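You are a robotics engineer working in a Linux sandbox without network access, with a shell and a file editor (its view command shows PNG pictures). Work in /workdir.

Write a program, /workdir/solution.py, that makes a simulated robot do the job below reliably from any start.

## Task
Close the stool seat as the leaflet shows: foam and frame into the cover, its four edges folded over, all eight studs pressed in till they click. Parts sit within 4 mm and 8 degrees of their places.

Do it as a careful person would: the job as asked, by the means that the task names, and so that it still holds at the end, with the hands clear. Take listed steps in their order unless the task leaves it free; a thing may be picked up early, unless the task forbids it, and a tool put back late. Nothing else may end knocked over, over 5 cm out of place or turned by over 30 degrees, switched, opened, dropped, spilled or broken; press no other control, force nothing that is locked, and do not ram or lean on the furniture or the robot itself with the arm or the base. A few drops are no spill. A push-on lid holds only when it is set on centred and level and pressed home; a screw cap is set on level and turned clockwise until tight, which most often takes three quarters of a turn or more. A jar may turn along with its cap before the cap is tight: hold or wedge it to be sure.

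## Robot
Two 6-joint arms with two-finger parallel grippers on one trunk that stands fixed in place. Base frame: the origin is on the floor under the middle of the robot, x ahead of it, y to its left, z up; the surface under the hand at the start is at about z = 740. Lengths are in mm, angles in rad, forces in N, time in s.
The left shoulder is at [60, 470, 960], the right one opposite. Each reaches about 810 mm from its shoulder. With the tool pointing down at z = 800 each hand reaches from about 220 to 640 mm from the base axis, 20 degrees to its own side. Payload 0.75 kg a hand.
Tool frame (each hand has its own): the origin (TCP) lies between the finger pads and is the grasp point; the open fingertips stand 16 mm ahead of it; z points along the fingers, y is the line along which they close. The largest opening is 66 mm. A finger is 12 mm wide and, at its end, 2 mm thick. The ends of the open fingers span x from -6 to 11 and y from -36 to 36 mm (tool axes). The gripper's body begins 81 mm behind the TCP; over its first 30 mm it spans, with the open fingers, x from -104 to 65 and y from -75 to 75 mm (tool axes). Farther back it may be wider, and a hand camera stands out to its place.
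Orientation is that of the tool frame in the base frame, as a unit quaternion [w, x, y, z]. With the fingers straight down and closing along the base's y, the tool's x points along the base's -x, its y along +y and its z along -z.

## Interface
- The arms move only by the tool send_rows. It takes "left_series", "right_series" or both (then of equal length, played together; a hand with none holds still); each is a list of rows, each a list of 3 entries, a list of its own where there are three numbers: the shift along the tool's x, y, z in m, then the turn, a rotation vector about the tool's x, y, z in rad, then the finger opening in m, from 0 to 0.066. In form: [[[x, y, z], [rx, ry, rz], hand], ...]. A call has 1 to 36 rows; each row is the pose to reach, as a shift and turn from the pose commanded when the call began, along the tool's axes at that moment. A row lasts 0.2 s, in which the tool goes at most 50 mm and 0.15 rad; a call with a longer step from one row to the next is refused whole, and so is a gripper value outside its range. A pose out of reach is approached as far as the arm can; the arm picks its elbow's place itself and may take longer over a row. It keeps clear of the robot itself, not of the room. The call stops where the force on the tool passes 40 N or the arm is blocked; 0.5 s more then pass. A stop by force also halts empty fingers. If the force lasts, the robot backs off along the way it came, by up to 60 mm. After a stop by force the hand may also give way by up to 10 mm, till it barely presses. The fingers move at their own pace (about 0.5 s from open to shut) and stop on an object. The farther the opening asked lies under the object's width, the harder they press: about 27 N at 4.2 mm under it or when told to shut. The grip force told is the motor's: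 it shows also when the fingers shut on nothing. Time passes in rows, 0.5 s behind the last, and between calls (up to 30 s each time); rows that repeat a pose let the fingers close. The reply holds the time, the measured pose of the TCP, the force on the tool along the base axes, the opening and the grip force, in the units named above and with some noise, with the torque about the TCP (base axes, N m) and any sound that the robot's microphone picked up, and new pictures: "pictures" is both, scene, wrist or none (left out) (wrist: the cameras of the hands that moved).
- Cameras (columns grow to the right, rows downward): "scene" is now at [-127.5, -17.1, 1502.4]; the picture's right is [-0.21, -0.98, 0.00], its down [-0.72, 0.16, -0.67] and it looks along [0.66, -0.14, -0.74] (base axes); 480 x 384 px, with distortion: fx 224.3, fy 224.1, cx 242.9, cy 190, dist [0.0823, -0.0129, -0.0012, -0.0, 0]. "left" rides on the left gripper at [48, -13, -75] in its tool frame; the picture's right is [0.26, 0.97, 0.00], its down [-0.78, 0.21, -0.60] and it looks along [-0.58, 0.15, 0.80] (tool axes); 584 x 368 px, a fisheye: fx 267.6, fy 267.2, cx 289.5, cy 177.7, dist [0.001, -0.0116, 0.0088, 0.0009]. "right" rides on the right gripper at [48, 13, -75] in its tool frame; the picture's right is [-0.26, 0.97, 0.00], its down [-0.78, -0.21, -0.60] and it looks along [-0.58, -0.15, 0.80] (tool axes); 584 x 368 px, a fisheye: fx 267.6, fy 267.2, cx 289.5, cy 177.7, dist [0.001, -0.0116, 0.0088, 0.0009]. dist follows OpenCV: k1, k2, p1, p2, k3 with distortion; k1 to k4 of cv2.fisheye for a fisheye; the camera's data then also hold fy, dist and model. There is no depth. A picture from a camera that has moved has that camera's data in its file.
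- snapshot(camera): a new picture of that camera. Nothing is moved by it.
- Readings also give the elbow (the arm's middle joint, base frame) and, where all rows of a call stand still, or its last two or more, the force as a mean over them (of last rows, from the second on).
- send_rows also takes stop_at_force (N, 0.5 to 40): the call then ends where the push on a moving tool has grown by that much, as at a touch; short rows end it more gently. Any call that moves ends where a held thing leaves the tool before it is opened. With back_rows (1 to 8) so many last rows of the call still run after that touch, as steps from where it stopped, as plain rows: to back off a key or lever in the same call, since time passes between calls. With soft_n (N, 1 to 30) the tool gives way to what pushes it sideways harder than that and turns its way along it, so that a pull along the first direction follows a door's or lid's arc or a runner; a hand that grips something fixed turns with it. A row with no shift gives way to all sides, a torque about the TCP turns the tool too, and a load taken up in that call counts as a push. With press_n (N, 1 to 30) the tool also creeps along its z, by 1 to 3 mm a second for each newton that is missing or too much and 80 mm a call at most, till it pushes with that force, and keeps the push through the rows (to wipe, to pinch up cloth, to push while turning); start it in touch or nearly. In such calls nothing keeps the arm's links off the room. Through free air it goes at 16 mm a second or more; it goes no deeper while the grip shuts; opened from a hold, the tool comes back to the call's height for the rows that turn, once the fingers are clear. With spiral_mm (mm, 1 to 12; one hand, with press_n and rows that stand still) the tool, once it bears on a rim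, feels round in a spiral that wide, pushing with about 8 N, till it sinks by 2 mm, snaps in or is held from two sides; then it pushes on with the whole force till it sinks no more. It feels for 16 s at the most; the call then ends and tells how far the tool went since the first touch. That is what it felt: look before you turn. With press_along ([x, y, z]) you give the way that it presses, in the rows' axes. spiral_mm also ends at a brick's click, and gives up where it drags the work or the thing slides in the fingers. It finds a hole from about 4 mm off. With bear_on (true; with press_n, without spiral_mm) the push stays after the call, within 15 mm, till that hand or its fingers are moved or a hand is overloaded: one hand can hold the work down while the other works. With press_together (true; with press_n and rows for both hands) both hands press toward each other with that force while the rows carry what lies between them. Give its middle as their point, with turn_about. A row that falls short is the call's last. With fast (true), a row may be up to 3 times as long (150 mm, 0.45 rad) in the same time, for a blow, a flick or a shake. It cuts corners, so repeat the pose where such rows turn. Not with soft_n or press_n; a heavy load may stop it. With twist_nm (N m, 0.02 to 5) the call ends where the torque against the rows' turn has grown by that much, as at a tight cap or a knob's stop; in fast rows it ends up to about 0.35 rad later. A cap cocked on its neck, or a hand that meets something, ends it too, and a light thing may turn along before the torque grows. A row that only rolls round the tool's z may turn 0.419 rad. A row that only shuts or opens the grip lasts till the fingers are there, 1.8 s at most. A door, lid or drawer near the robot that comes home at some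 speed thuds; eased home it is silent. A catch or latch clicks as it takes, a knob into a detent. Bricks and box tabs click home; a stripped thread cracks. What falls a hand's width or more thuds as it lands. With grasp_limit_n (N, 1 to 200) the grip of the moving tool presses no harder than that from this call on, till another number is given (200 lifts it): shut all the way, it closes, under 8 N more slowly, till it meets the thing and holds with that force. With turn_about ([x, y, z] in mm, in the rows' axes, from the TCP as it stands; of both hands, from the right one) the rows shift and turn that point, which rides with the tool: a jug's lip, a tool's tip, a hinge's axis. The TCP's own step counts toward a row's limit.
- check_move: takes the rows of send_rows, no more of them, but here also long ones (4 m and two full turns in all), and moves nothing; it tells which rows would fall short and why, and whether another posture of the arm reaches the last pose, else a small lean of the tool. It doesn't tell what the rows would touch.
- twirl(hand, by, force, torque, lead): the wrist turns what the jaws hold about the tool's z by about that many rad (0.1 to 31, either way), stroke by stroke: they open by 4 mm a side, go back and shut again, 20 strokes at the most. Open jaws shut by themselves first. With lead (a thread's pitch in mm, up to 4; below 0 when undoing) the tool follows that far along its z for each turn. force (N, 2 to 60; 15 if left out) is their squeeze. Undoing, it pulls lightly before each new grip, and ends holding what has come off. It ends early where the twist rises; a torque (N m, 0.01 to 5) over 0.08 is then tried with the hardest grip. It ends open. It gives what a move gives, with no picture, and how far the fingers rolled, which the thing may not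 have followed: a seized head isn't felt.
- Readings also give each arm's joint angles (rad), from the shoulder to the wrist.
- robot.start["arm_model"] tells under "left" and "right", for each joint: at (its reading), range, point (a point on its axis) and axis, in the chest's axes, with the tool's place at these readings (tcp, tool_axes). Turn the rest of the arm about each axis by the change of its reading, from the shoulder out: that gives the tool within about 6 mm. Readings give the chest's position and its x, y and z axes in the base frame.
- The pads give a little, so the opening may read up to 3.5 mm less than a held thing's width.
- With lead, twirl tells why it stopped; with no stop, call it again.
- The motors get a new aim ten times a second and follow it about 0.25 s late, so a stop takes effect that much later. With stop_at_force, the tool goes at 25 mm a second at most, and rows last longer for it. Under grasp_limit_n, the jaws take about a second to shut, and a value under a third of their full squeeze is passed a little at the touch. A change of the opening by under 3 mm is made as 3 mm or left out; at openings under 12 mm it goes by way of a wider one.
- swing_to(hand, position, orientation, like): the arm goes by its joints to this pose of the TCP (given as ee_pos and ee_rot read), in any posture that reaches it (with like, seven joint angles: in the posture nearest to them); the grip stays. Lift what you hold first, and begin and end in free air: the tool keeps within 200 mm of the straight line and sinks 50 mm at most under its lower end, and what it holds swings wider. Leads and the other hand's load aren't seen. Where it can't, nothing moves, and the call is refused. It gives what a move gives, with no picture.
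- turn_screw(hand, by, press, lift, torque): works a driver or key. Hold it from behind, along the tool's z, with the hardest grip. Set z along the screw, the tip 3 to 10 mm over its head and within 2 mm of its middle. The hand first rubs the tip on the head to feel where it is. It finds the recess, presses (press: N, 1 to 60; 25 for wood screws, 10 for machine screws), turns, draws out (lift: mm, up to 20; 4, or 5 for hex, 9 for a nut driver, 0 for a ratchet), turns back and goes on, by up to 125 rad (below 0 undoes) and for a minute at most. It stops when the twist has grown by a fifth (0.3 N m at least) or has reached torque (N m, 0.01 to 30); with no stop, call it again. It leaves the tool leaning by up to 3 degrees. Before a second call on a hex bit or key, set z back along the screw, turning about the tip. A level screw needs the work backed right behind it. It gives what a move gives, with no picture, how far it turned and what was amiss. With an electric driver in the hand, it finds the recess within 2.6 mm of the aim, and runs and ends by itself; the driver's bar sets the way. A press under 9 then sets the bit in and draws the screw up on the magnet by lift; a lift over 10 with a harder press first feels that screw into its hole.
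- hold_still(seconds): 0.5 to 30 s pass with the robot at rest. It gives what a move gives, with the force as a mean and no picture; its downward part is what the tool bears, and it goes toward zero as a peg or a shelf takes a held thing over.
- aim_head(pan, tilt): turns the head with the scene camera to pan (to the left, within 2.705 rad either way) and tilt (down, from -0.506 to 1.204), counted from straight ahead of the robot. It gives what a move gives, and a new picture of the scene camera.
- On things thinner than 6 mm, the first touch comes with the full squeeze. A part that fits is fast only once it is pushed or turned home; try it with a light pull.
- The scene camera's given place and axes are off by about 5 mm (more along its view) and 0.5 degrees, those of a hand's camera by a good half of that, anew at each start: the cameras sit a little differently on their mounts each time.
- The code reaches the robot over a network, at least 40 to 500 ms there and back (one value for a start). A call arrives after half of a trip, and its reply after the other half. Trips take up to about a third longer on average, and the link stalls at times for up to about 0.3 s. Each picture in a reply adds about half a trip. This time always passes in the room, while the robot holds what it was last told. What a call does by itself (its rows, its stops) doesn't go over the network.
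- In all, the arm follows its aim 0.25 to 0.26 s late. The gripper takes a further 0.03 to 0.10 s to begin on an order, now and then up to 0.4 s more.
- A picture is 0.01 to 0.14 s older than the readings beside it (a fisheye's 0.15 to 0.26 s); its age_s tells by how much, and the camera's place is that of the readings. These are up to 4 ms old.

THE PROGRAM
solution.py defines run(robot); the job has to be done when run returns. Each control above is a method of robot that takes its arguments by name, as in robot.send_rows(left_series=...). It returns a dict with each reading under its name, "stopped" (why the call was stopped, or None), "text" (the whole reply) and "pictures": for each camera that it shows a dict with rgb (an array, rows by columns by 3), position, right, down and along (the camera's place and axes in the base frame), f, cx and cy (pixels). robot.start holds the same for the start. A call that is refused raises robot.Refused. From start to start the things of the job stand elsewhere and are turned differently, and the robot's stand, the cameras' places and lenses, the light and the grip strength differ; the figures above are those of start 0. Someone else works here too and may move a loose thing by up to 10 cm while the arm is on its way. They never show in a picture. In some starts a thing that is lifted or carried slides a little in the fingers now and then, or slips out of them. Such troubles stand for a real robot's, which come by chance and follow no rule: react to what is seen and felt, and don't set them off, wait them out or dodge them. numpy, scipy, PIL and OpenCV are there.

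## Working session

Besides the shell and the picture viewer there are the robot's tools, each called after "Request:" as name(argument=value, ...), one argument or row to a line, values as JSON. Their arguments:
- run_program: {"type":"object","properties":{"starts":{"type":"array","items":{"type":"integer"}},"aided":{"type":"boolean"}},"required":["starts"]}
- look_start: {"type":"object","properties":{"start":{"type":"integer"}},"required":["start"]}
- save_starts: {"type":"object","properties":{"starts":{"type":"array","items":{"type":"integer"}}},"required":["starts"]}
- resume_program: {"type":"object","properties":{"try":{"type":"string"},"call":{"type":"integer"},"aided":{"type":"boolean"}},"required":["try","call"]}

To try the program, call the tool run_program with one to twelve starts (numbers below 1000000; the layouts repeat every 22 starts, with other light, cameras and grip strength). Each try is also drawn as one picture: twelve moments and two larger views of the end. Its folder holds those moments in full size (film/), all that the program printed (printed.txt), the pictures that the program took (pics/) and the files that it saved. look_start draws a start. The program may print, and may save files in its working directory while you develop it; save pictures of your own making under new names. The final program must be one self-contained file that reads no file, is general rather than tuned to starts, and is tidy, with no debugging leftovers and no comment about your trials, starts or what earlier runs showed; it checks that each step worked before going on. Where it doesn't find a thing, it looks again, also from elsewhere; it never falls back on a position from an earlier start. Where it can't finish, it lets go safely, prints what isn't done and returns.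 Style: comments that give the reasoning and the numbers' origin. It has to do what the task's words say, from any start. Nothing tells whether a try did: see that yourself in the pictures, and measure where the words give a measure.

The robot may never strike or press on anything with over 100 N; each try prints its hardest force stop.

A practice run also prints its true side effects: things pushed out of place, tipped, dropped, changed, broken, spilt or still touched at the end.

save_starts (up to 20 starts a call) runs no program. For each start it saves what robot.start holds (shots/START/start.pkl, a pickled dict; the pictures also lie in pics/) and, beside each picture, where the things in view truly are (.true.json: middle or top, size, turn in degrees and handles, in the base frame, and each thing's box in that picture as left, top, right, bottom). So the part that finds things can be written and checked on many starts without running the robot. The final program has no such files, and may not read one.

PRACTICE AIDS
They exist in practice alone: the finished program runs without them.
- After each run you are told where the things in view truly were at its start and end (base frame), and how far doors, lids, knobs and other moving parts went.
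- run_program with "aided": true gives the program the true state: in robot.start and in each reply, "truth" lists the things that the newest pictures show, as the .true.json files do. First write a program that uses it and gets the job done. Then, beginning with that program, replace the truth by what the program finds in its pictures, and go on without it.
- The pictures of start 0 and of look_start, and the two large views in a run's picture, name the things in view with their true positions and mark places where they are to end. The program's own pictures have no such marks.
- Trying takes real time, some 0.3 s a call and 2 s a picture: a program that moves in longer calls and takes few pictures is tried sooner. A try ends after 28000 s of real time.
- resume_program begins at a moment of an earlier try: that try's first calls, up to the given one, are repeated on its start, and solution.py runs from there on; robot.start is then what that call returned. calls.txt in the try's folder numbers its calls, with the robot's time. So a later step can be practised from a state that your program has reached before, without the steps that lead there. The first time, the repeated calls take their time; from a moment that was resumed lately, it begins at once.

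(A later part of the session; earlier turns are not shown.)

```bash
cd /workdir; ls; ls src dev; wc -l src/*.py; cat src/10_geometry.py src/20_edges.py
```

```text
dev
pics
runs
shots
solution.py
src
start0
view
dev:
__pycache__
cal.pkl
core.py
exp.py
fit.py
helpers.py
jl.py
lib.py
maps.pkl
pl.py
runner.py
sheet.py
summ.py
t1.py
t10.py
t11.py
t12.py
t13.py
t14.py
t15.py
t16.py
t17.py
t18.py
t19.py
t2.py
t20.py
t21.py
t22.py
t23.py
t24.py
t25.py
t26.py
t3.py
t4.py
t5.py
t6.py
t7.py
t8.py
t9.py

src:
10_geometry.py
20_edges.py
25_shapes.py
27_studs.py
30_map.py
40_room.py
50_arm.py
60_cell.py
  184 src/10_geometry.py
  160 src/20_edges.py
   59 src/25_shapes.py
   49 src/27_studs.py
  118 src/30_map.py
   63 src/40_room.py
  151 src/50_arm.py
  200 src/60_cell.py
  984 total
import itertools

import cv2
import numpy as np
from scipy.ndimage import gaussian_filter1d
from scipy.optimize import least_squares, nnls
from scipy.spatial.distance import cdist
from scipy.spatial.transform import Rotation

DEG = np.pi / 180
TABLE = 740.0
UP = np.array([0.0, 0.0, 1.0])


class Trouble(Exception):
    """A step did not work; the message says what is wrong."""


# ---------------------------------------------------------------- geometry

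def rot_y(a):
    c, s = np.cos(a), np.sin(a)
    return np.array([[c, 0, s], [0, 1, 0], [-s, 0, c]])


def rot_z(a):
    c, s = np.cos(a), np.sin(a)
    return np.array([[c, -s, 0], [s, c, 0], [0, 0, 1]])


def rot(vector):
    return cv2.Rodrigues(np.asarray(vector, float))[0]


def rot_vector(R):
    return Rotation.from_matrix(R).as_rotvec()


def unit(v):
    return v / (np.linalg.norm(v, axis=-1, keepdims=True) + 1e-12)


def wrap(a, period=2 * np.pi):
    return (a + period / 2) % period - period / 2


def heading(a):
    return np.array([np.cos(a), np.sin(a), 0.0])


def tool_axes(azimuth, lean=0.0):
    """Tool closing level and across the azimuth, its tips leant that way.

    With a positive lean the hand camera is on the low side of the hand."""
    return rot_z(azimuth) @ rot_y(np.pi - lean)


def placed(points, pose, z=TABLE):
    """Points of a level thing at pose (x, y, yaw), in the base frame."""
    return np.asarray(points, float) @ rot_z(pose[2]).T + [pose[0], pose[1], z]


# The arm, as robot.start["arm_model"] and the readings give it: base yaw,
# shoulder, elbow and a roll-pitch-roll wrist. The left arm's yaw and rolls
# count the other way round.
SIDE = {"right": 1, "left": -1}
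UPPER_ARM, UPPER_BEND = np.hypot(300, 59.55), np.arctan2(59.55, 300)
FOREARM, HAND = 300.0, 199.7


def shoulder(hand):
    return np.array([60.0, -470.0 * SIDE[hand], 960.0])


def links(hand, q):
    """Elbow, wrist, TCP, tool axes and the six joint axes."""
    s = SIDE[hand]
    base = rot_z(s * q[0])
    elbow = shoulder(hand) + base @ rot_y(q[1] + UPPER_BEND)[:, 2] * UPPER_ARM
    forearm = base @ rot_y(q[1] + q[2])
    wrist = elbow + forearm[:, 2] * FOREARM
    rolled = forearm @ rot_z(s * q[3])
    R = rolled @ rot_y(q[4]) @ rot_z(s * q[5])
    axes = np.array([s * UP, base[:, 1], base[:, 1], s * forearm[:, 2],
                     rolled[:, 1], s * R[:, 2]])
    return elbow, wrist, wrist + R[:, 2] * HAND, R, axes


def forward(hand, q):
    return links(hand, q)[2:4]


def jacobian(hand, q):
    """Shift of the TCP (mm) and turn (rad) for each joint, 6 x 6."""
    elbow, wrist, p, _, axes = links(hand, q)
    pivots = np.array([shoulder(hand)] * 2 + [elbow] + [wrist] * 3)
    return np.vstack([np.cross(axes, p - pivots).T, axes.T])


def inverse(hand, p, R):
    """Joint angles with the elbow up and the wrist bent down, or None."""
    s = SIDE[hand]
    w = np.asarray(p, float) - R[:, 2] * HAND - shoulder(hand)
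    d = np.linalg.norm(w)
    if not 100 < d < UPPER_ARM + FOREARM - 0.5:
        return None
    yaw, slope = np.arctan2(w[1], w[0]), np.arccos(w[2] / d)
    upper = slope - np.arccos((UPPER_ARM**2 + d * d - FOREARM**2) / (2 * UPPER_ARM * d))
    fore = slope + np.arccos((FOREARM**2 + d * d - UPPER_ARM**2) / (2 * FOREARM * d))
    M = (rot_z(yaw) @ rot_y(fore)).T @ R
    return np.array([s * yaw, upper - UPPER_BEND, fore - upper + UPPER_BEND,
                     s * np.arctan2(M[1, 2], M[0, 2]), np.arccos(np.clip(M[2, 2], -1, 1)),
                     s * np.arctan2(M[2, 1], -M[2, 0])])


def read_joints(reply, hand):
    """The joint readings (0.09 degree steps), refined by the finer TCP reading."""
    q = np.delete(np.array(reply[hand + "_joint angles"], float), 2)
    J = jacobian(hand, q)[:3]
    miss = np.array(reply[hand + "_ee_pos"]) - forward(hand, q)[0]
    return q + J.T @ np.linalg.solve(J @ J.T + 1e4 * np.eye(3), miss)


def sample(image, uv, how=cv2.INTER_LINEAR):
    """The image at pixel positions uv (..., 2); 0 outside it."""
    flat = np.asarray(uv, np.float32).reshape(-1, uv.shape[-2] if uv.ndim > 1 else 1, 2)
    return cv2.remap(image, flat, None, how).reshape(uv.shape[:-1] + image.shape[2:])


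class Picture:
    """A picture with its lens and its camera's place p and axes R."""

    def __init__(self, name, data):
        self.name = name
        self.rgb = np.asarray(data["rgb"], np.float32)
        self.bright = self.rgb.max(2)
        self.fisheye = data["model"] == "fisheye"
        self.f = np.array([data["f"], data["fy"]])
        self.c = np.array([data["cx"], data["cy"]])
        self.k = np.array(data["dist"], float)
        self.p = np.array(data["position"], float)
        u, _, v = np.linalg.svd(np.array([data["right"], data["down"], data["along"]]).T)
        self.R = u @ v
        self.told = self.p, self.R
        self.q = None
        self.free = np.ones(self.rgb.shape[:2], np.uint8)   # 0 where the robot hides the room

    def pixels(self, X):
        """Pixels of points given in the camera's axes."""
        k = self.k
        if self.fisheye:
            r = np.hypot(X[..., 0], X[..., 1]) + 1e-9
            t = np.minimum(np.arctan2(r, X[..., 2]), 1.5)
            scale = t * np.polyval([k[3], k[2], k[1], k[0], 1], t * t) / r
            return X[..., :2] * scale[..., None] * self.f + self.c
        xy = X[..., :2] / np.maximum(X[..., 2:], 1.0)
        x, y = xy[..., 0], xy[..., 1]
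        r2 = np.minimum(x * x + y * y, 4.0)
        m = 1 + r2 * (k[0] + r2 * (k[1] + r2 * k[4]))
        return np.stack([x * m + 2 * k[2] * x * y + k[3] * (r2 + 2 * x * x),
                         y * m + k[2] * (r2 + 2 * y * y) + 2 * k[3] * x * y], -1) * self.f + self.c

    def project(self, X):
        return self.pixels((np.asarray(X, float) - self.p) @ self.R)

    def rays(self, uv):
        """Unit directions in the base frame; the lens model is undone by iteration."""
        uv = np.asarray(uv, float)
        m = (uv - self.c) / self.f
        for _ in range(12):
            t = np.linalg.norm(m, axis=-1, keepdims=True) + 1e-12
            d = (np.concatenate([m * np.sin(t) / t, np.cos(t)], -1) if self.fisheye
                 else np.concatenate([m, np.ones_like(t)], -1))
            m = m + (uv - self.pixels(d)) / self.f * (1.0 if self.fisheye else 0.8)
        return unit(d) @ self.R.T

    def on_plane(self, uv, z):
        d = self.rays(uv)
        return self.p + d * ((z - self.p[2]) / np.minimum(d[..., 2:], -1e-3))

    def shows(self, X):
        return sample(self.free, self.project(X), cv2.INTER_NEAREST) > 0


# ---------------------------------------------------------------- fitting outlines to pictures

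class Outline:
    """Points on the edges of a thing: place, tangent, the way to the darker
    side and the normal of the face that has to be seen for the edge to count."""

    def __init__(self, points, tangents, darker, normals):
        self.parts = [np.array(np.broadcast_to(a, np.shape(points)), float)
                      for a in (points, tangents, darker, normals)]
        self.points, self.tangents, self.darker, self.normals = self.parts

    def __add__(self, other):
        return Outline(*(np.vstack(pair) for pair in zip(self.parts, other.parts)))

    def moved(self, R, shift=(0, 0, 0)):
        return Outline(self.points @ R.T + shift, *(a @ R.T for a in self.parts[1:]))

    def only(self, keep):
        return Outline(*(a[keep] for a in self.parts))


def line(a, b, darker, normal=UP, step=6.0, inset=3.0):
    a, b = np.array(a, float), np.array(b, float)
    length = np.linalg.norm(b - a)
    s = np.linspace(inset, length - inset, max(2, int(length / step)))
    return Outline(a + s[:, None] * unit(b - a), unit(b - a), darker, normal)


def rectangle(half, z, dark_outside, inset):
    sign = 1 if dark_outside else -1
    sides = [line([half[k % 2], -half[1 - k % 2], z], [half[k % 2], half[1 - k % 2], z],
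                  [sign, 0, 0], inset=inset).moved(rot_z(k * np.pi / 2)) for k in range(4)]
    return sum(sides[1:], sides[0])


def hole(centre, radius, count):
    a = np.arange(count) * 2 * np.pi / count
    out = np.stack([np.cos(a), np.sin(a), 0 * a], 1)
    return Outline(out * radius + centre, np.cross(UP, out), -out, UP)


def find_edges(pic, grey, outline, reach, free):
    """Looks across each point of an outline (camera axes) for the step to darker.

    Gives which points are in view, which have a step, its pixel and the way across."""
    X = outline.points
    uv = pic.pixels(X)
    along = unit(pic.pixels(X + 0.5 * outline.tangents) - uv)
    across = np.stack([-along[:, 1], along[:, 0]], 1)
    across *= np.sign(((pic.pixels(X + 0.5 * outline.darker) - uv) * across).sum(1))[:, None]
    s = np.arange(-reach - 2, reach + 2.01, 0.5)
    grid = uv[:, None] + s[:, None] * across[:, None]
    profile = sum(sample(grey, grid + k * along[:, None]) for k in (-1, 0, 1)) / 3
    open_view = sample(free, grid, cv2.INTER_NEAREST) > 0
    fall = -2 * gaussian_filter1d(profile, 1.6, axis=1, order=1) * open_view
    fall[:, :3] = fall[:, -3:] = 0
    n = np.arange(len(X))
    i = (fall * np.exp(-0.5 * (s / reach) ** 2)).argmax(1)
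    for _ in range(3):                      # from the weighted peak to the true one
        i = np.clip(i, 1, len(s) - 2)
        i = i + (fall[n, i + 1] > fall[n, i]) - 1 * (fall[n, i - 1] > fall[n, i])
    i = np.clip(i, 1, len(s) - 2)
    a, b, c = fall[n, i - 1], fall[n, i], fall[n, i + 1]
    offset = s[i] + 0.25 * (a - c) / np.minimum(a - 2 * b + c, -1e-6)
    seen = open_view[:, len(s) // 2] & ((unit(X) * outline.normals).sum(1) < -0.12)
    # The grain gives slopes of 1 to 2 grey levels a pixel; real edges give over 10.
    found = seen & (b > 5) & (a > 0) & (c > 0) & (np.abs(offset) <= reach)
    return seen, found, uv + across * offset[:, None], across


class Fit:
    """Fits outline_at(x), given in the camera's axes, to the picture's edges.

    The numbers x are scaled so that about 1 is to be expected of each. One more
    number takes up the glare, by which bright faces look up to 0.5 px too large."""

    def __init__(self, pic, outline_at, count, reaches, grey=None, free=None, start=None):
        grey = pic.rgb[..., 0] if grey is None else grey
        free = pic.free if free is None else free
        x = np.zeros(count + 1) if start is None else np.r_[start, 0]
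        for reach in reaches:
            seen, found, uv, across = find_edges(pic, grey, outline_at(x[:-1]), reach, free)

            def misses(x):
                miss = ((pic.pixels(outline_at(x[:-1]).points) - uv) * across).sum(1)
                return (miss + 0.3 * x[-1])[found]

            scatter = max(0.25, reach / 6)
            for _ in range(3):
                r = misses(x)
                J = np.array([misses(x + 1e-3 * e) - r for e in np.eye(count + 1)]).T / 1e-3
                w = 1 / (scatter**2 + r * r)                # Cauchy weights
                x = x - np.linalg.solve(J.T * w @ J + np.eye(count + 1), J.T @ (w * r) + x)
        r = misses(x)
        self.x, self.glare, self.outline = x[:-1], 0.3 * x[-1], outline_at(x[:-1])
        self.seen, self.good = seen, found.copy()
        self.good[found] = np.abs(r) < 0.8
        self.uv, self.across = uv, across
        self.count = int(self.good.sum())
        self.share = self.count / max(seen.sum(), 1)


def fit_pose(pic, outline, R, shift, reaches, mm=10.0, degrees=3.0, **options):
    """Fits all six freedoms of an outline that has axes R and origin shift in the camera's.

    It may be expected to be off by so many mm along and degrees about its own axes."""
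    def pose(x):
        return R @ rot(x[3:] * degrees * DEG), shift + R @ (x[:3] * mm)

    fit = Fit(pic, lambda x: outline.moved(*pose(x)), 6, reaches, **options)
    fit.R, fit.shift = pose(fit.x)
    return fit


def fit_level(pic, outline, pose, z, reaches, **options):
    """Fits a thing that is expected at a level pose (x, y, yaw) with its origin at height z."""
    fit = fit_pose(pic, outline, pic.R.T @ rot_z(pose[2]), pic.R.T @ (np.r_[pose[:2], z] - pic.p),
                   reaches, **options)
    fit.axes, fit.place = pic.R @ fit.R, pic.p + pic.R @ fit.shift
    fit.pose = np.r_[fit.place[:2], np.arctan2(fit.axes[1, 0], fit.axes[0, 0])]
    return fit


def search(pic, outline, centre, span, yaws, z=TABLE, cell=4.0, best=4):
    """The likeliest poses of a level outline within span (x, y) of centre.

    The picture is laid out as top views, one for each height in the outline, and
    the fall in brightness across the outline is summed for every place and yaw."""
    margin = np.abs(outline.points[:, :2]).max() * 1.42 + 2 * cell
    pad = int(margin / cell)
    nx, ny = (2 * int(s / cell) + 1 for s in span)
    xs = centre[0] + cell * (np.arange(nx + 2 * pad) - pad - nx // 2)
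    ys = centre[1] + cell * (np.arange(ny + 2 * pad) - pad - ny // 2)
    X, Y = np.meshgrid(xs, ys, indexing="ij")
    grey = cv2.GaussianBlur(pic.rgb[..., 0], (0, 0), 1.5 if pic.fisheye else 0.5)
    levels = np.round(outline.points[:, 2] / 5) * 5
    falls = {}
    for level in np.unique(levels):
        uv = pic.project(np.stack([X, Y, 0 * X + z + level], -1))
        free = cv2.erode(sample(pic.free, uv, cv2.INTER_NEAREST), np.ones((3, 3), np.uint8))
        fall = -np.array(np.gradient(sample(grey, uv)))
        fall *= free / (np.hypot(*fall) + 12)       # all clear edges count alike
        falls[level] = [cv2.GaussianBlur(f, (0, 0), 0.9) for f in fall]
    scores = np.zeros((len(yaws), nx, ny), np.float32)
    for score, yaw in zip(scores, yaws):
        turned = outline.moved(rot_z(yaw))
        cells = np.round(turned.points[:, :2] / cell).astype(int) + pad
        ways = unit(turned.darker[:, :2]).astype(np.float32)
        for (i, j), way, level in zip(cells[::2], ways[::2], levels[::2]):
            for k in (0, 1):
                score += way[k] * falls[level][k][i:i + nx, j:j + ny]
    poses = []
    for _ in range(best):
        k, i, j = np.unravel_index(scores.argmax(), scores.shape)
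        poses.append(np.array([xs[i + pad], ys[j + pad], yaws[k]]))
        scores[np.abs(wrap(yaws - yaws[k], np.pi)) < 7 * DEG,
               max(i - 3, 0):i + 4, max(j - 3, 0):j + 4] = -1e9
    return poses
```

```bash
cd /workdir; cat src/25_shapes.py src/27_studs.py src/30_map.py src/40_room.py
```

```text
# ---------------------------------------------------------------- the parts
# All sizes are measured in the hand cameras' pictures. A part's own x runs along
# its longer side, and its origin lies under its middle.

RIM = 49.0                      # height of the cover's wall, where the edges hinge
HINGE = (141.0, 126.0)          # of the short (0, 2) and the long edges (1, 3)
OPEN = 134 * DEG                # an edge as it lies at first
FRAME_TOP = 64.0                # 4 of cover, 40 of foam, 20 of frame
FOAM = rectangle((135, 120), 40, True, 14) + hole([37, 0, 40], 23, 24) + hole([-37, 0, 40], 23, 24)
FRAME = rectangle((136, 121), 20, True, 10) + rectangle((81, 71), 20, False, 8)
HOLES = np.array([(x * a, y * b, 0.0) for x, y in ((117, 58), (70, 102)) for a in (1, -1) for b in (1, -1)])
FRAME_NEAR = sum((hole(centre + 20 * UP, 3.4, 8) for centre in HOLES), FRAME)


def edge_outline(k, angle, normal):
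    """Cover edge k: it rises 14 mm from the hinge, then runs 41.5 mm inward."""
    half, spacing = ((84.7, 58), (99.8, 70))[k % 2]
    outline = line([-41.5, -half, 13.9], [-41.5, half, 13.9], [-1, 0, 0])
    for s in (1, -1):
        outline += line([-41.5, s * half, 13.9], [-15.5, s * (half + 26), 13.9], [-1, s, 0], step=4)
        outline += hole([-26.4, s * spacing, 13.9], 4.9, 10)
    outline.normals[:] = normal
    return outline.moved(rot_y(angle), [HINGE[k % 2], 0, RIM]).moved(rot_z(k * np.pi / 2))


COVER = sum((edge_outline(k, OPEN, -UP) for k in (1, 2, 3)), edge_outline(0, OPEN, -UP))

# The leaflet is an A3 board that leans back by 30 degrees; its origin is under its front edge.
LEAFLET = (line([2, -210, 4], [2, 210, 4], [-1, 0, 0], step=12)
           + line([150, -210, 261], [150, 210, 261], [1, 0, 0], step=12)
           + line([2, 210, 4], [150, 210, 261], [0, 1, 0], step=14)
           + line([2, -210, 4], [150, -210, 261], [0, -1, 0], step=14))
BLOCK = rectangle((90, 20), 24, True, 3)
OUTLINES = {"cover": COVER, "foam": FOAM, "frame": FRAME, "leaflet": LEAFLET, "block": BLOCK}


def finger_outline(gap):
    """The three edges by which the hand camera sees each fingertip, in tool axes."""
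    parts = []
    for s in (1, -1):
        far, near, outer = ([x, s * (gap / 2 + y), 16] for x, y in ((-1.7, 0), (7.8, 0), (7.8, 2.3)))
        parts += [line(far, np.add(far, [-10.7, s * 2.9, -30]), [0, s, 0], -UP, 2.6, 4.5),
                  line(far, near, [0, s, -0.2], -UP, 1.5, 1.5),
                  line(outer, np.add(outer, [5.2, s * 10.5, -25]), [-1, 0, -0.5], -UP, 2.2, 4)]
    return sum(parts[1:], parts[0])


def finger_hulls(gap):
    """Corners of each finger's blade and of its root, in tool axes."""
    blade = [(x, y, 16) for x in (-1.7, 7.8) for y in (0, 2.3)]
    heel = [(x, y, -44) for x in (-23.2, 20.3) for y in (5.9, 27.4)]
    root = [(x, y, z) for x in (-24, 26) for y in (6, 44) for z in (-42, -74)]
    return [(np.array(hull, float) + [0, gap / 2, 0]) * [1, s, 1]
            for hull in (blade + heel, root) for s in (1, -1)]


TIP = np.array([3.0, 0.0, 16.0])        # midway between the fingertips' ends, in tool axes


# ---------------------------------------------------------------- seeing studs
# A stud's origin is the middle of its head, and its pin points along its -z.

def turned_shape(profile):
    a = np.arange(36) * 10 * DEG
    return np.array([(r * np.cos(t), r * np.sin(t), z) for r, z in profile for t in a])


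STUD_HEAD = turned_shape([(8.5, 7), (10, 4.4), (10, -5.2)])
STUD_PIN = turned_shape([(3.1, -5.2), (2.9, -18.7), (1.6, -21)])
PIN_TIP = np.array([0.0, 0.0, -21.0])


def axes_about(z):
    """Some axes whose z is given."""
    x = unit(np.cross(z, [0.0, 1.0, 0.0] if abs(z[1]) < 0.8 else UP))
    return np.array([x, np.cross(z, x), z]).T


def silhouette(pic, R, shift, shapes=(STUD_HEAD, STUD_PIN)):
    """The outline of a stud that has axes R and origin shift in the camera's axes."""
    pixels = [pic.pixels(shape @ R.T + shift).astype(np.float32) for shape in shapes]
    rings = [cv2.convexHull(uv, returnPoints=False)[:, 0] for uv in pixels]
    parts = []
    for k, (shape, uv, ring) in enumerate(zip(shapes, pixels, rings)):
        closed = np.r_[ring, ring[0]]
        along = np.r_[0, np.cumsum(np.linalg.norm(np.diff(uv[closed], axis=0), axis=1))]
        s = np.linspace(0, along[-1], (40, 24)[k], endpoint=False)
        points, ahead, behind = (np.array([np.interp(s + d, along, c, period=along[-1])
                                           for c in shape[closed].T]).T for d in (0, 0.7, -0.7))
        part = Outline(points, unit(ahead - behind), unit(shape.mean(0) - points), -unit(shift) @ R)
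        if len(shapes) > 1:         # where head and pin overlap there is no edge
            other = pixels[1 - k][rings[1 - k]]
            part = part.only(np.array([cv2.pointPolygonTest(other, (float(u), float(v)), True) < -1.5
                                       for u, v in pic.pixels(points @ R.T + shift)]))
        parts.append(part)
    return sum(parts[1:], parts[0])


def fit_stud(pic, place, axes, mm, degrees, reaches=(6, 4, 2), shapes=(STUD_HEAD, STUD_PIN), free=None):
    """Fits a stud near a pose in the base frame; mm and degrees go by the given axes."""
    R, shift = pic.R.T @ axes, pic.R.T @ (place - pic.p)
    fit = None
    for reach in (reaches, (2, 2)):     # the silhouette changes with the view, so twice
        outline = silhouette(pic, *((fit.R, fit.shift) if fit else (R, shift)), shapes)
        fit = fit_pose(pic, outline, R, shift, reach, mm, degrees, grey=pic.bright, free=free,
                       start=fit.x if fit else None)
    fit.axes, fit.place = pic.R @ fit.R, pic.p + pic.R @ fit.shift
    return fit
# ---------------------------------------------------------------- self-calibration

# The readings are off by a steady angle in each joint (most in the wrist), by a
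# little sag under the hand's weight, and by the camera's seat on the hand. These
# are the sizes to expect: 6 offsets, 4 sags (rad per m of lever), 3 + 3 for the seat.
ARM_SPREAD = np.r_[np.array([2, 1, 1, 3, 2, 3]) * DEG, np.array([0.5, 0.5, 4, 2]) * DEG,
                   [4.0] * 3, [0.4 * DEG] * 3]
SCENE_SPREAD = np.r_[[6.0] * 3, [0.5 * DEG] * 3]
THING_SPREAD = np.array([40.0, 40.0, 0.3])
SLACK = np.r_[[0.4] * 3, [0.1 * DEG] * 3]       # what this model leaves unexplained


def joint_error(hand, q, values):
    error = values[:6].copy()
    error[1:5] -= values[6:10] * jacobian(hand, q)[2, 1:5] / 1000
    return error


class Sighting:
    """Where a camera saw a thing, or its own fingers (key None), and how surely."""

    def __init__(self, pic, fit, key, z):
        self.name, self.told, self.q, self.z = pic.name, pic.told, pic.q, z
        self.keys = (pic.name,) if key is None else (pic.name, key)
        self.R, self.shift, self.at, self.trust = fit.R, fit.shift, None, 1.0
        X, across = fit.outline.points[fit.good], fit.across[fit.good]
        uv = pic.pixels(X)
        slope = np.array([((pic.pixels(X + 0.01 * e) - uv) * across).sum(1) / 0.01
                          for e in np.eye(3)]).T
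        J = np.c_[slope, np.cross(X, slope), np.ones(len(X))]
        miss = ((uv - fit.uv[fit.good]) * across).sum(1)
        # Neighbouring edge points err together, so each counts as 0.5 px only.
        doubt = np.linalg.inv(J.T @ J / 0.25 + np.diag(np.r_[[50.0] * 3, [0.3] * 3, 0.3] ** -2))
        self.best = -(doubt @ J.T @ miss / 0.25)[:6]
        self.weight = np.linalg.inv(np.linalg.cholesky(doubt[:6, :6] + np.diag(SLACK**2)))

    def misses(self, chart, values):
        if len(self.keys) == 1:
            (p, axes), thing, place = chart.seat(self.name, values), np.eye(3), np.zeros(3)
        else:
            p, axes = chart.camera(self.name, self.told, self.q, values[:-3])
            thing, place = rot_z(values[-1]), np.r_[values[-3:-1], self.z]
        turn = axes.T @ thing @ self.R.T
        miss = np.r_[axes.T @ (place - p) - turn @ self.shift, rot_vector(turn)]
        return self.weight @ (miss - self.best)


class Map:
    """Estimates the arms' errors, the cameras' seats and the things' poses together.

    Each sighting ties a camera to a thing; all are solved by least squares."""

    def __init__(self, start):
        self.values, self.priors, self.seats, self.sightings = {}, {}, {}, []
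        self.add("scene", np.zeros(6), SCENE_SPREAD)
        for hand in SIDE:
            self.add(hand, np.zeros(16), ARM_SPREAD)
            p, R = forward(hand, read_joints(start, hand))
            pic = Picture(hand, start["pictures"][hand])
            self.seats[hand] = R.T @ (pic.p - p), R.T @ pic.R

    def add(self, key, values, spread):
        self.values[key] = np.array(values, float)
        self.priors[key] = [np.array(values, float), np.array(spread, float)]

    def true_joints(self, hand, q):
        return q + joint_error(hand, q, self.values[hand])

    def read_joints(self, hand, q):
        return q - joint_error(hand, q - self.values[hand][:6], self.values[hand])

    def seat(self, hand, values=None):
        values = self.values[hand] if values is None else values
        p, R = self.seats[hand]
        return p + values[10:13], rot(values[13:16]) @ R

    def camera(self, name, told, q, values):
        if name == "scene":
            return told[0] + values[:3], rot(values[3:]) @ told[1]
        p, R = forward(name, q + joint_error(name, q, values))
        seat_p, seat_R = self.seat(name, values)
        return p + R @ seat_p, R @ seat_R

    def correct(self, pic):
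        pic.p, pic.R = self.camera(pic.name, pic.told, pic.q, self.values[pic.name])
        return pic

    def note(self, pic, fit, key=None, z=TABLE):
        self.sightings.append(Sighting(pic, fit, key, z))
        self.solve()
        self.correct(pic)

    def solve(self):
        keys = list(self.values)
        ends = np.cumsum([len(self.values[k]) for k in keys])
        where = {k: np.arange(e - len(self.values[k]), e) for k, e in zip(keys, ends)}
        prior, spread = (np.concatenate([self.priors[k][i] for k in keys]) for i in (0, 1))
        x = np.concatenate([self.values[k] for k in keys])
        for _ in range(6):
            H, g = np.diag(spread ** -2.0), (x - prior) / spread**2
            for s in self.sightings:
                i = np.concatenate([where[k] for k in s.keys])
                if s.at is None or np.abs((x[i] - s.at) / spread[i]).max() > 0.15:
                    s.at, s.r = x[i], s.misses(self, x[i])
                    steps = spread[i] * 1e-4
                    s.J = np.array([s.misses(self, x[i] + e) - s.r
                                    for e in np.diag(steps)]).T / steps
                    r = s.r
                else:                                   # a sighting far off counts less
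                    r = s.r + s.J @ (x[i] - s.at)
                    s.trust = 1 / (1 + r @ r / 40)
                H[np.ix_(i, i)] += s.trust * s.J.T @ s.J
                g[i] += s.trust * s.J.T @ r
            x = x - np.linalg.solve(H, g)
        for k in keys:
            self.values[k] = x[where[k]]


# ---------------------------------------------------------------- keeping clear

JOINT_LOW = np.array([-3.05, -1.815, 0.035, -3.05, 0.0, -3.05])
JOINT_HIGH = np.array([3.05, 1.222, 3.107, 3.05, 2.2, 3.05])
# Kept in hand at the joints' ends: the readings' error, a straight elbow, a straight wrist.
JOINT_SPARE_LOW = np.array([0.1, 0.1, 0.42, 0.1, 0.3, 0.1])
JOINT_SPARE_HIGH = np.array([0.1, 0.06, 0.2, 0.1, 0.08, 0.1])
JOINT_REACH = np.array([600, 600, 450, 200, 200, 100])      # mm that the hand moves for a rad


def within_range(q):
    return (q is not None and (q > JOINT_LOW + JOINT_SPARE_LOW).all()
            and (q < JOINT_HIGH - JOINT_SPARE_HIGH).all())


def hand_balls(hand, gap):
    """The gripper as balls (x, y, z, radius) in tool axes; the first 20 are the fingers."""
    finger = np.array([(0, 1.2, 14.5, 1.6), (6.2, 1.2, 14.5, 1.6), (-2, 3.5, 7, 3), (7, 3.5, 7, 3),
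                       (-5, 6.5, -4, 5), (7.5, 6.5, -4, 5), (-8, 10.5, -20, 7.5), (8, 10.5, -20, 7.5),
                       (-12, 16, -40, 12), (10, 16, -40, 12)]) + [0, gap / 2, 0, 0]
    roots = np.array([(x, gap / 2 + 22, -62, 18) for x in (-8, 8)])
    rail = [(x, y, -94, 18) for x in (-14, 14) for y in (-60, -30, 0, 30, 60)]
    body = [(51, 13 * SIDE[hand], -85, 19), (-80, 0, -112, 31), (-45, 0, -112, 31),
            (0, 0, -130, 37), (0, 0, -165, 37), (0, 0, -HAND, 42)]
    mirror = [1, -1, 1, 1]
    return np.vstack([finger, finger * mirror, roots, roots * mirror, rail, body])


def arm_balls(hand, q, tool_balls):
    elbow, wrist, p, R, _ = links(hand, q)
    forearm = [np.r_[wrist + (elbow - wrist) * s, 45] for s in np.linspace(0.17, 1, 6)]
    return np.vstack([np.c_[tool_balls[:, :3] @ R.T + p, tool_balls[:, 3]], forearm])


def box(pose, low, high, R=np.eye(3)):
    """A box (middle, half sizes, axes) between two corners in the axes of a thing."""
    low, high = np.array(low, float), np.array(high, float)
    return placed(R @ (low + high) / 2, pose), (high - low) / 2, rot_z(pose[2]) @ R


class Obstacles:
    def __init__(self, boxes, balls=((0, 0, -1e4, 0),)):
        self.middles, self.halves, self.axes = (np.array(part) for part in zip(*boxes))
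        self.balls = np.array(balls, float)

    def distances(self, points):
        """From each point to the nearest box or ball; negative inside."""
        local = ((points[None] - self.middles[:, None]) @ self.axes)
        beyond = np.abs(local) - self.halves[:, None]
        to_boxes = np.linalg.norm(np.maximum(beyond, 0), axis=2) + np.minimum(beyond.max(2), 0)
        return np.minimum(to_boxes.min(0), (cdist(points, self.balls[:, :3]) - self.balls[:, 3]).min(1))

    def clearance(self, balls):
        return (self.distances(balls[:, :3]) - balls[:, 3]).min()


NOWHERE = (0.0, 0.0, 0.0)
TABLE_TOP = box(NOWHERE, (-500, -1500, -300), (1500, 1500, 0))
BASE_PLATE = box(NOWHERE, (-400, -640, 0), (181, 640, 97))      # the robot's own
ARM_FEET = [box((60, -470 * s, 0), (-110, -85, 0), (75, 85, 270)) for s in (1, -1)]
HEAD_POST = box(NOWHERE, (-260, -70, 0), (-60, 70, 850))
```

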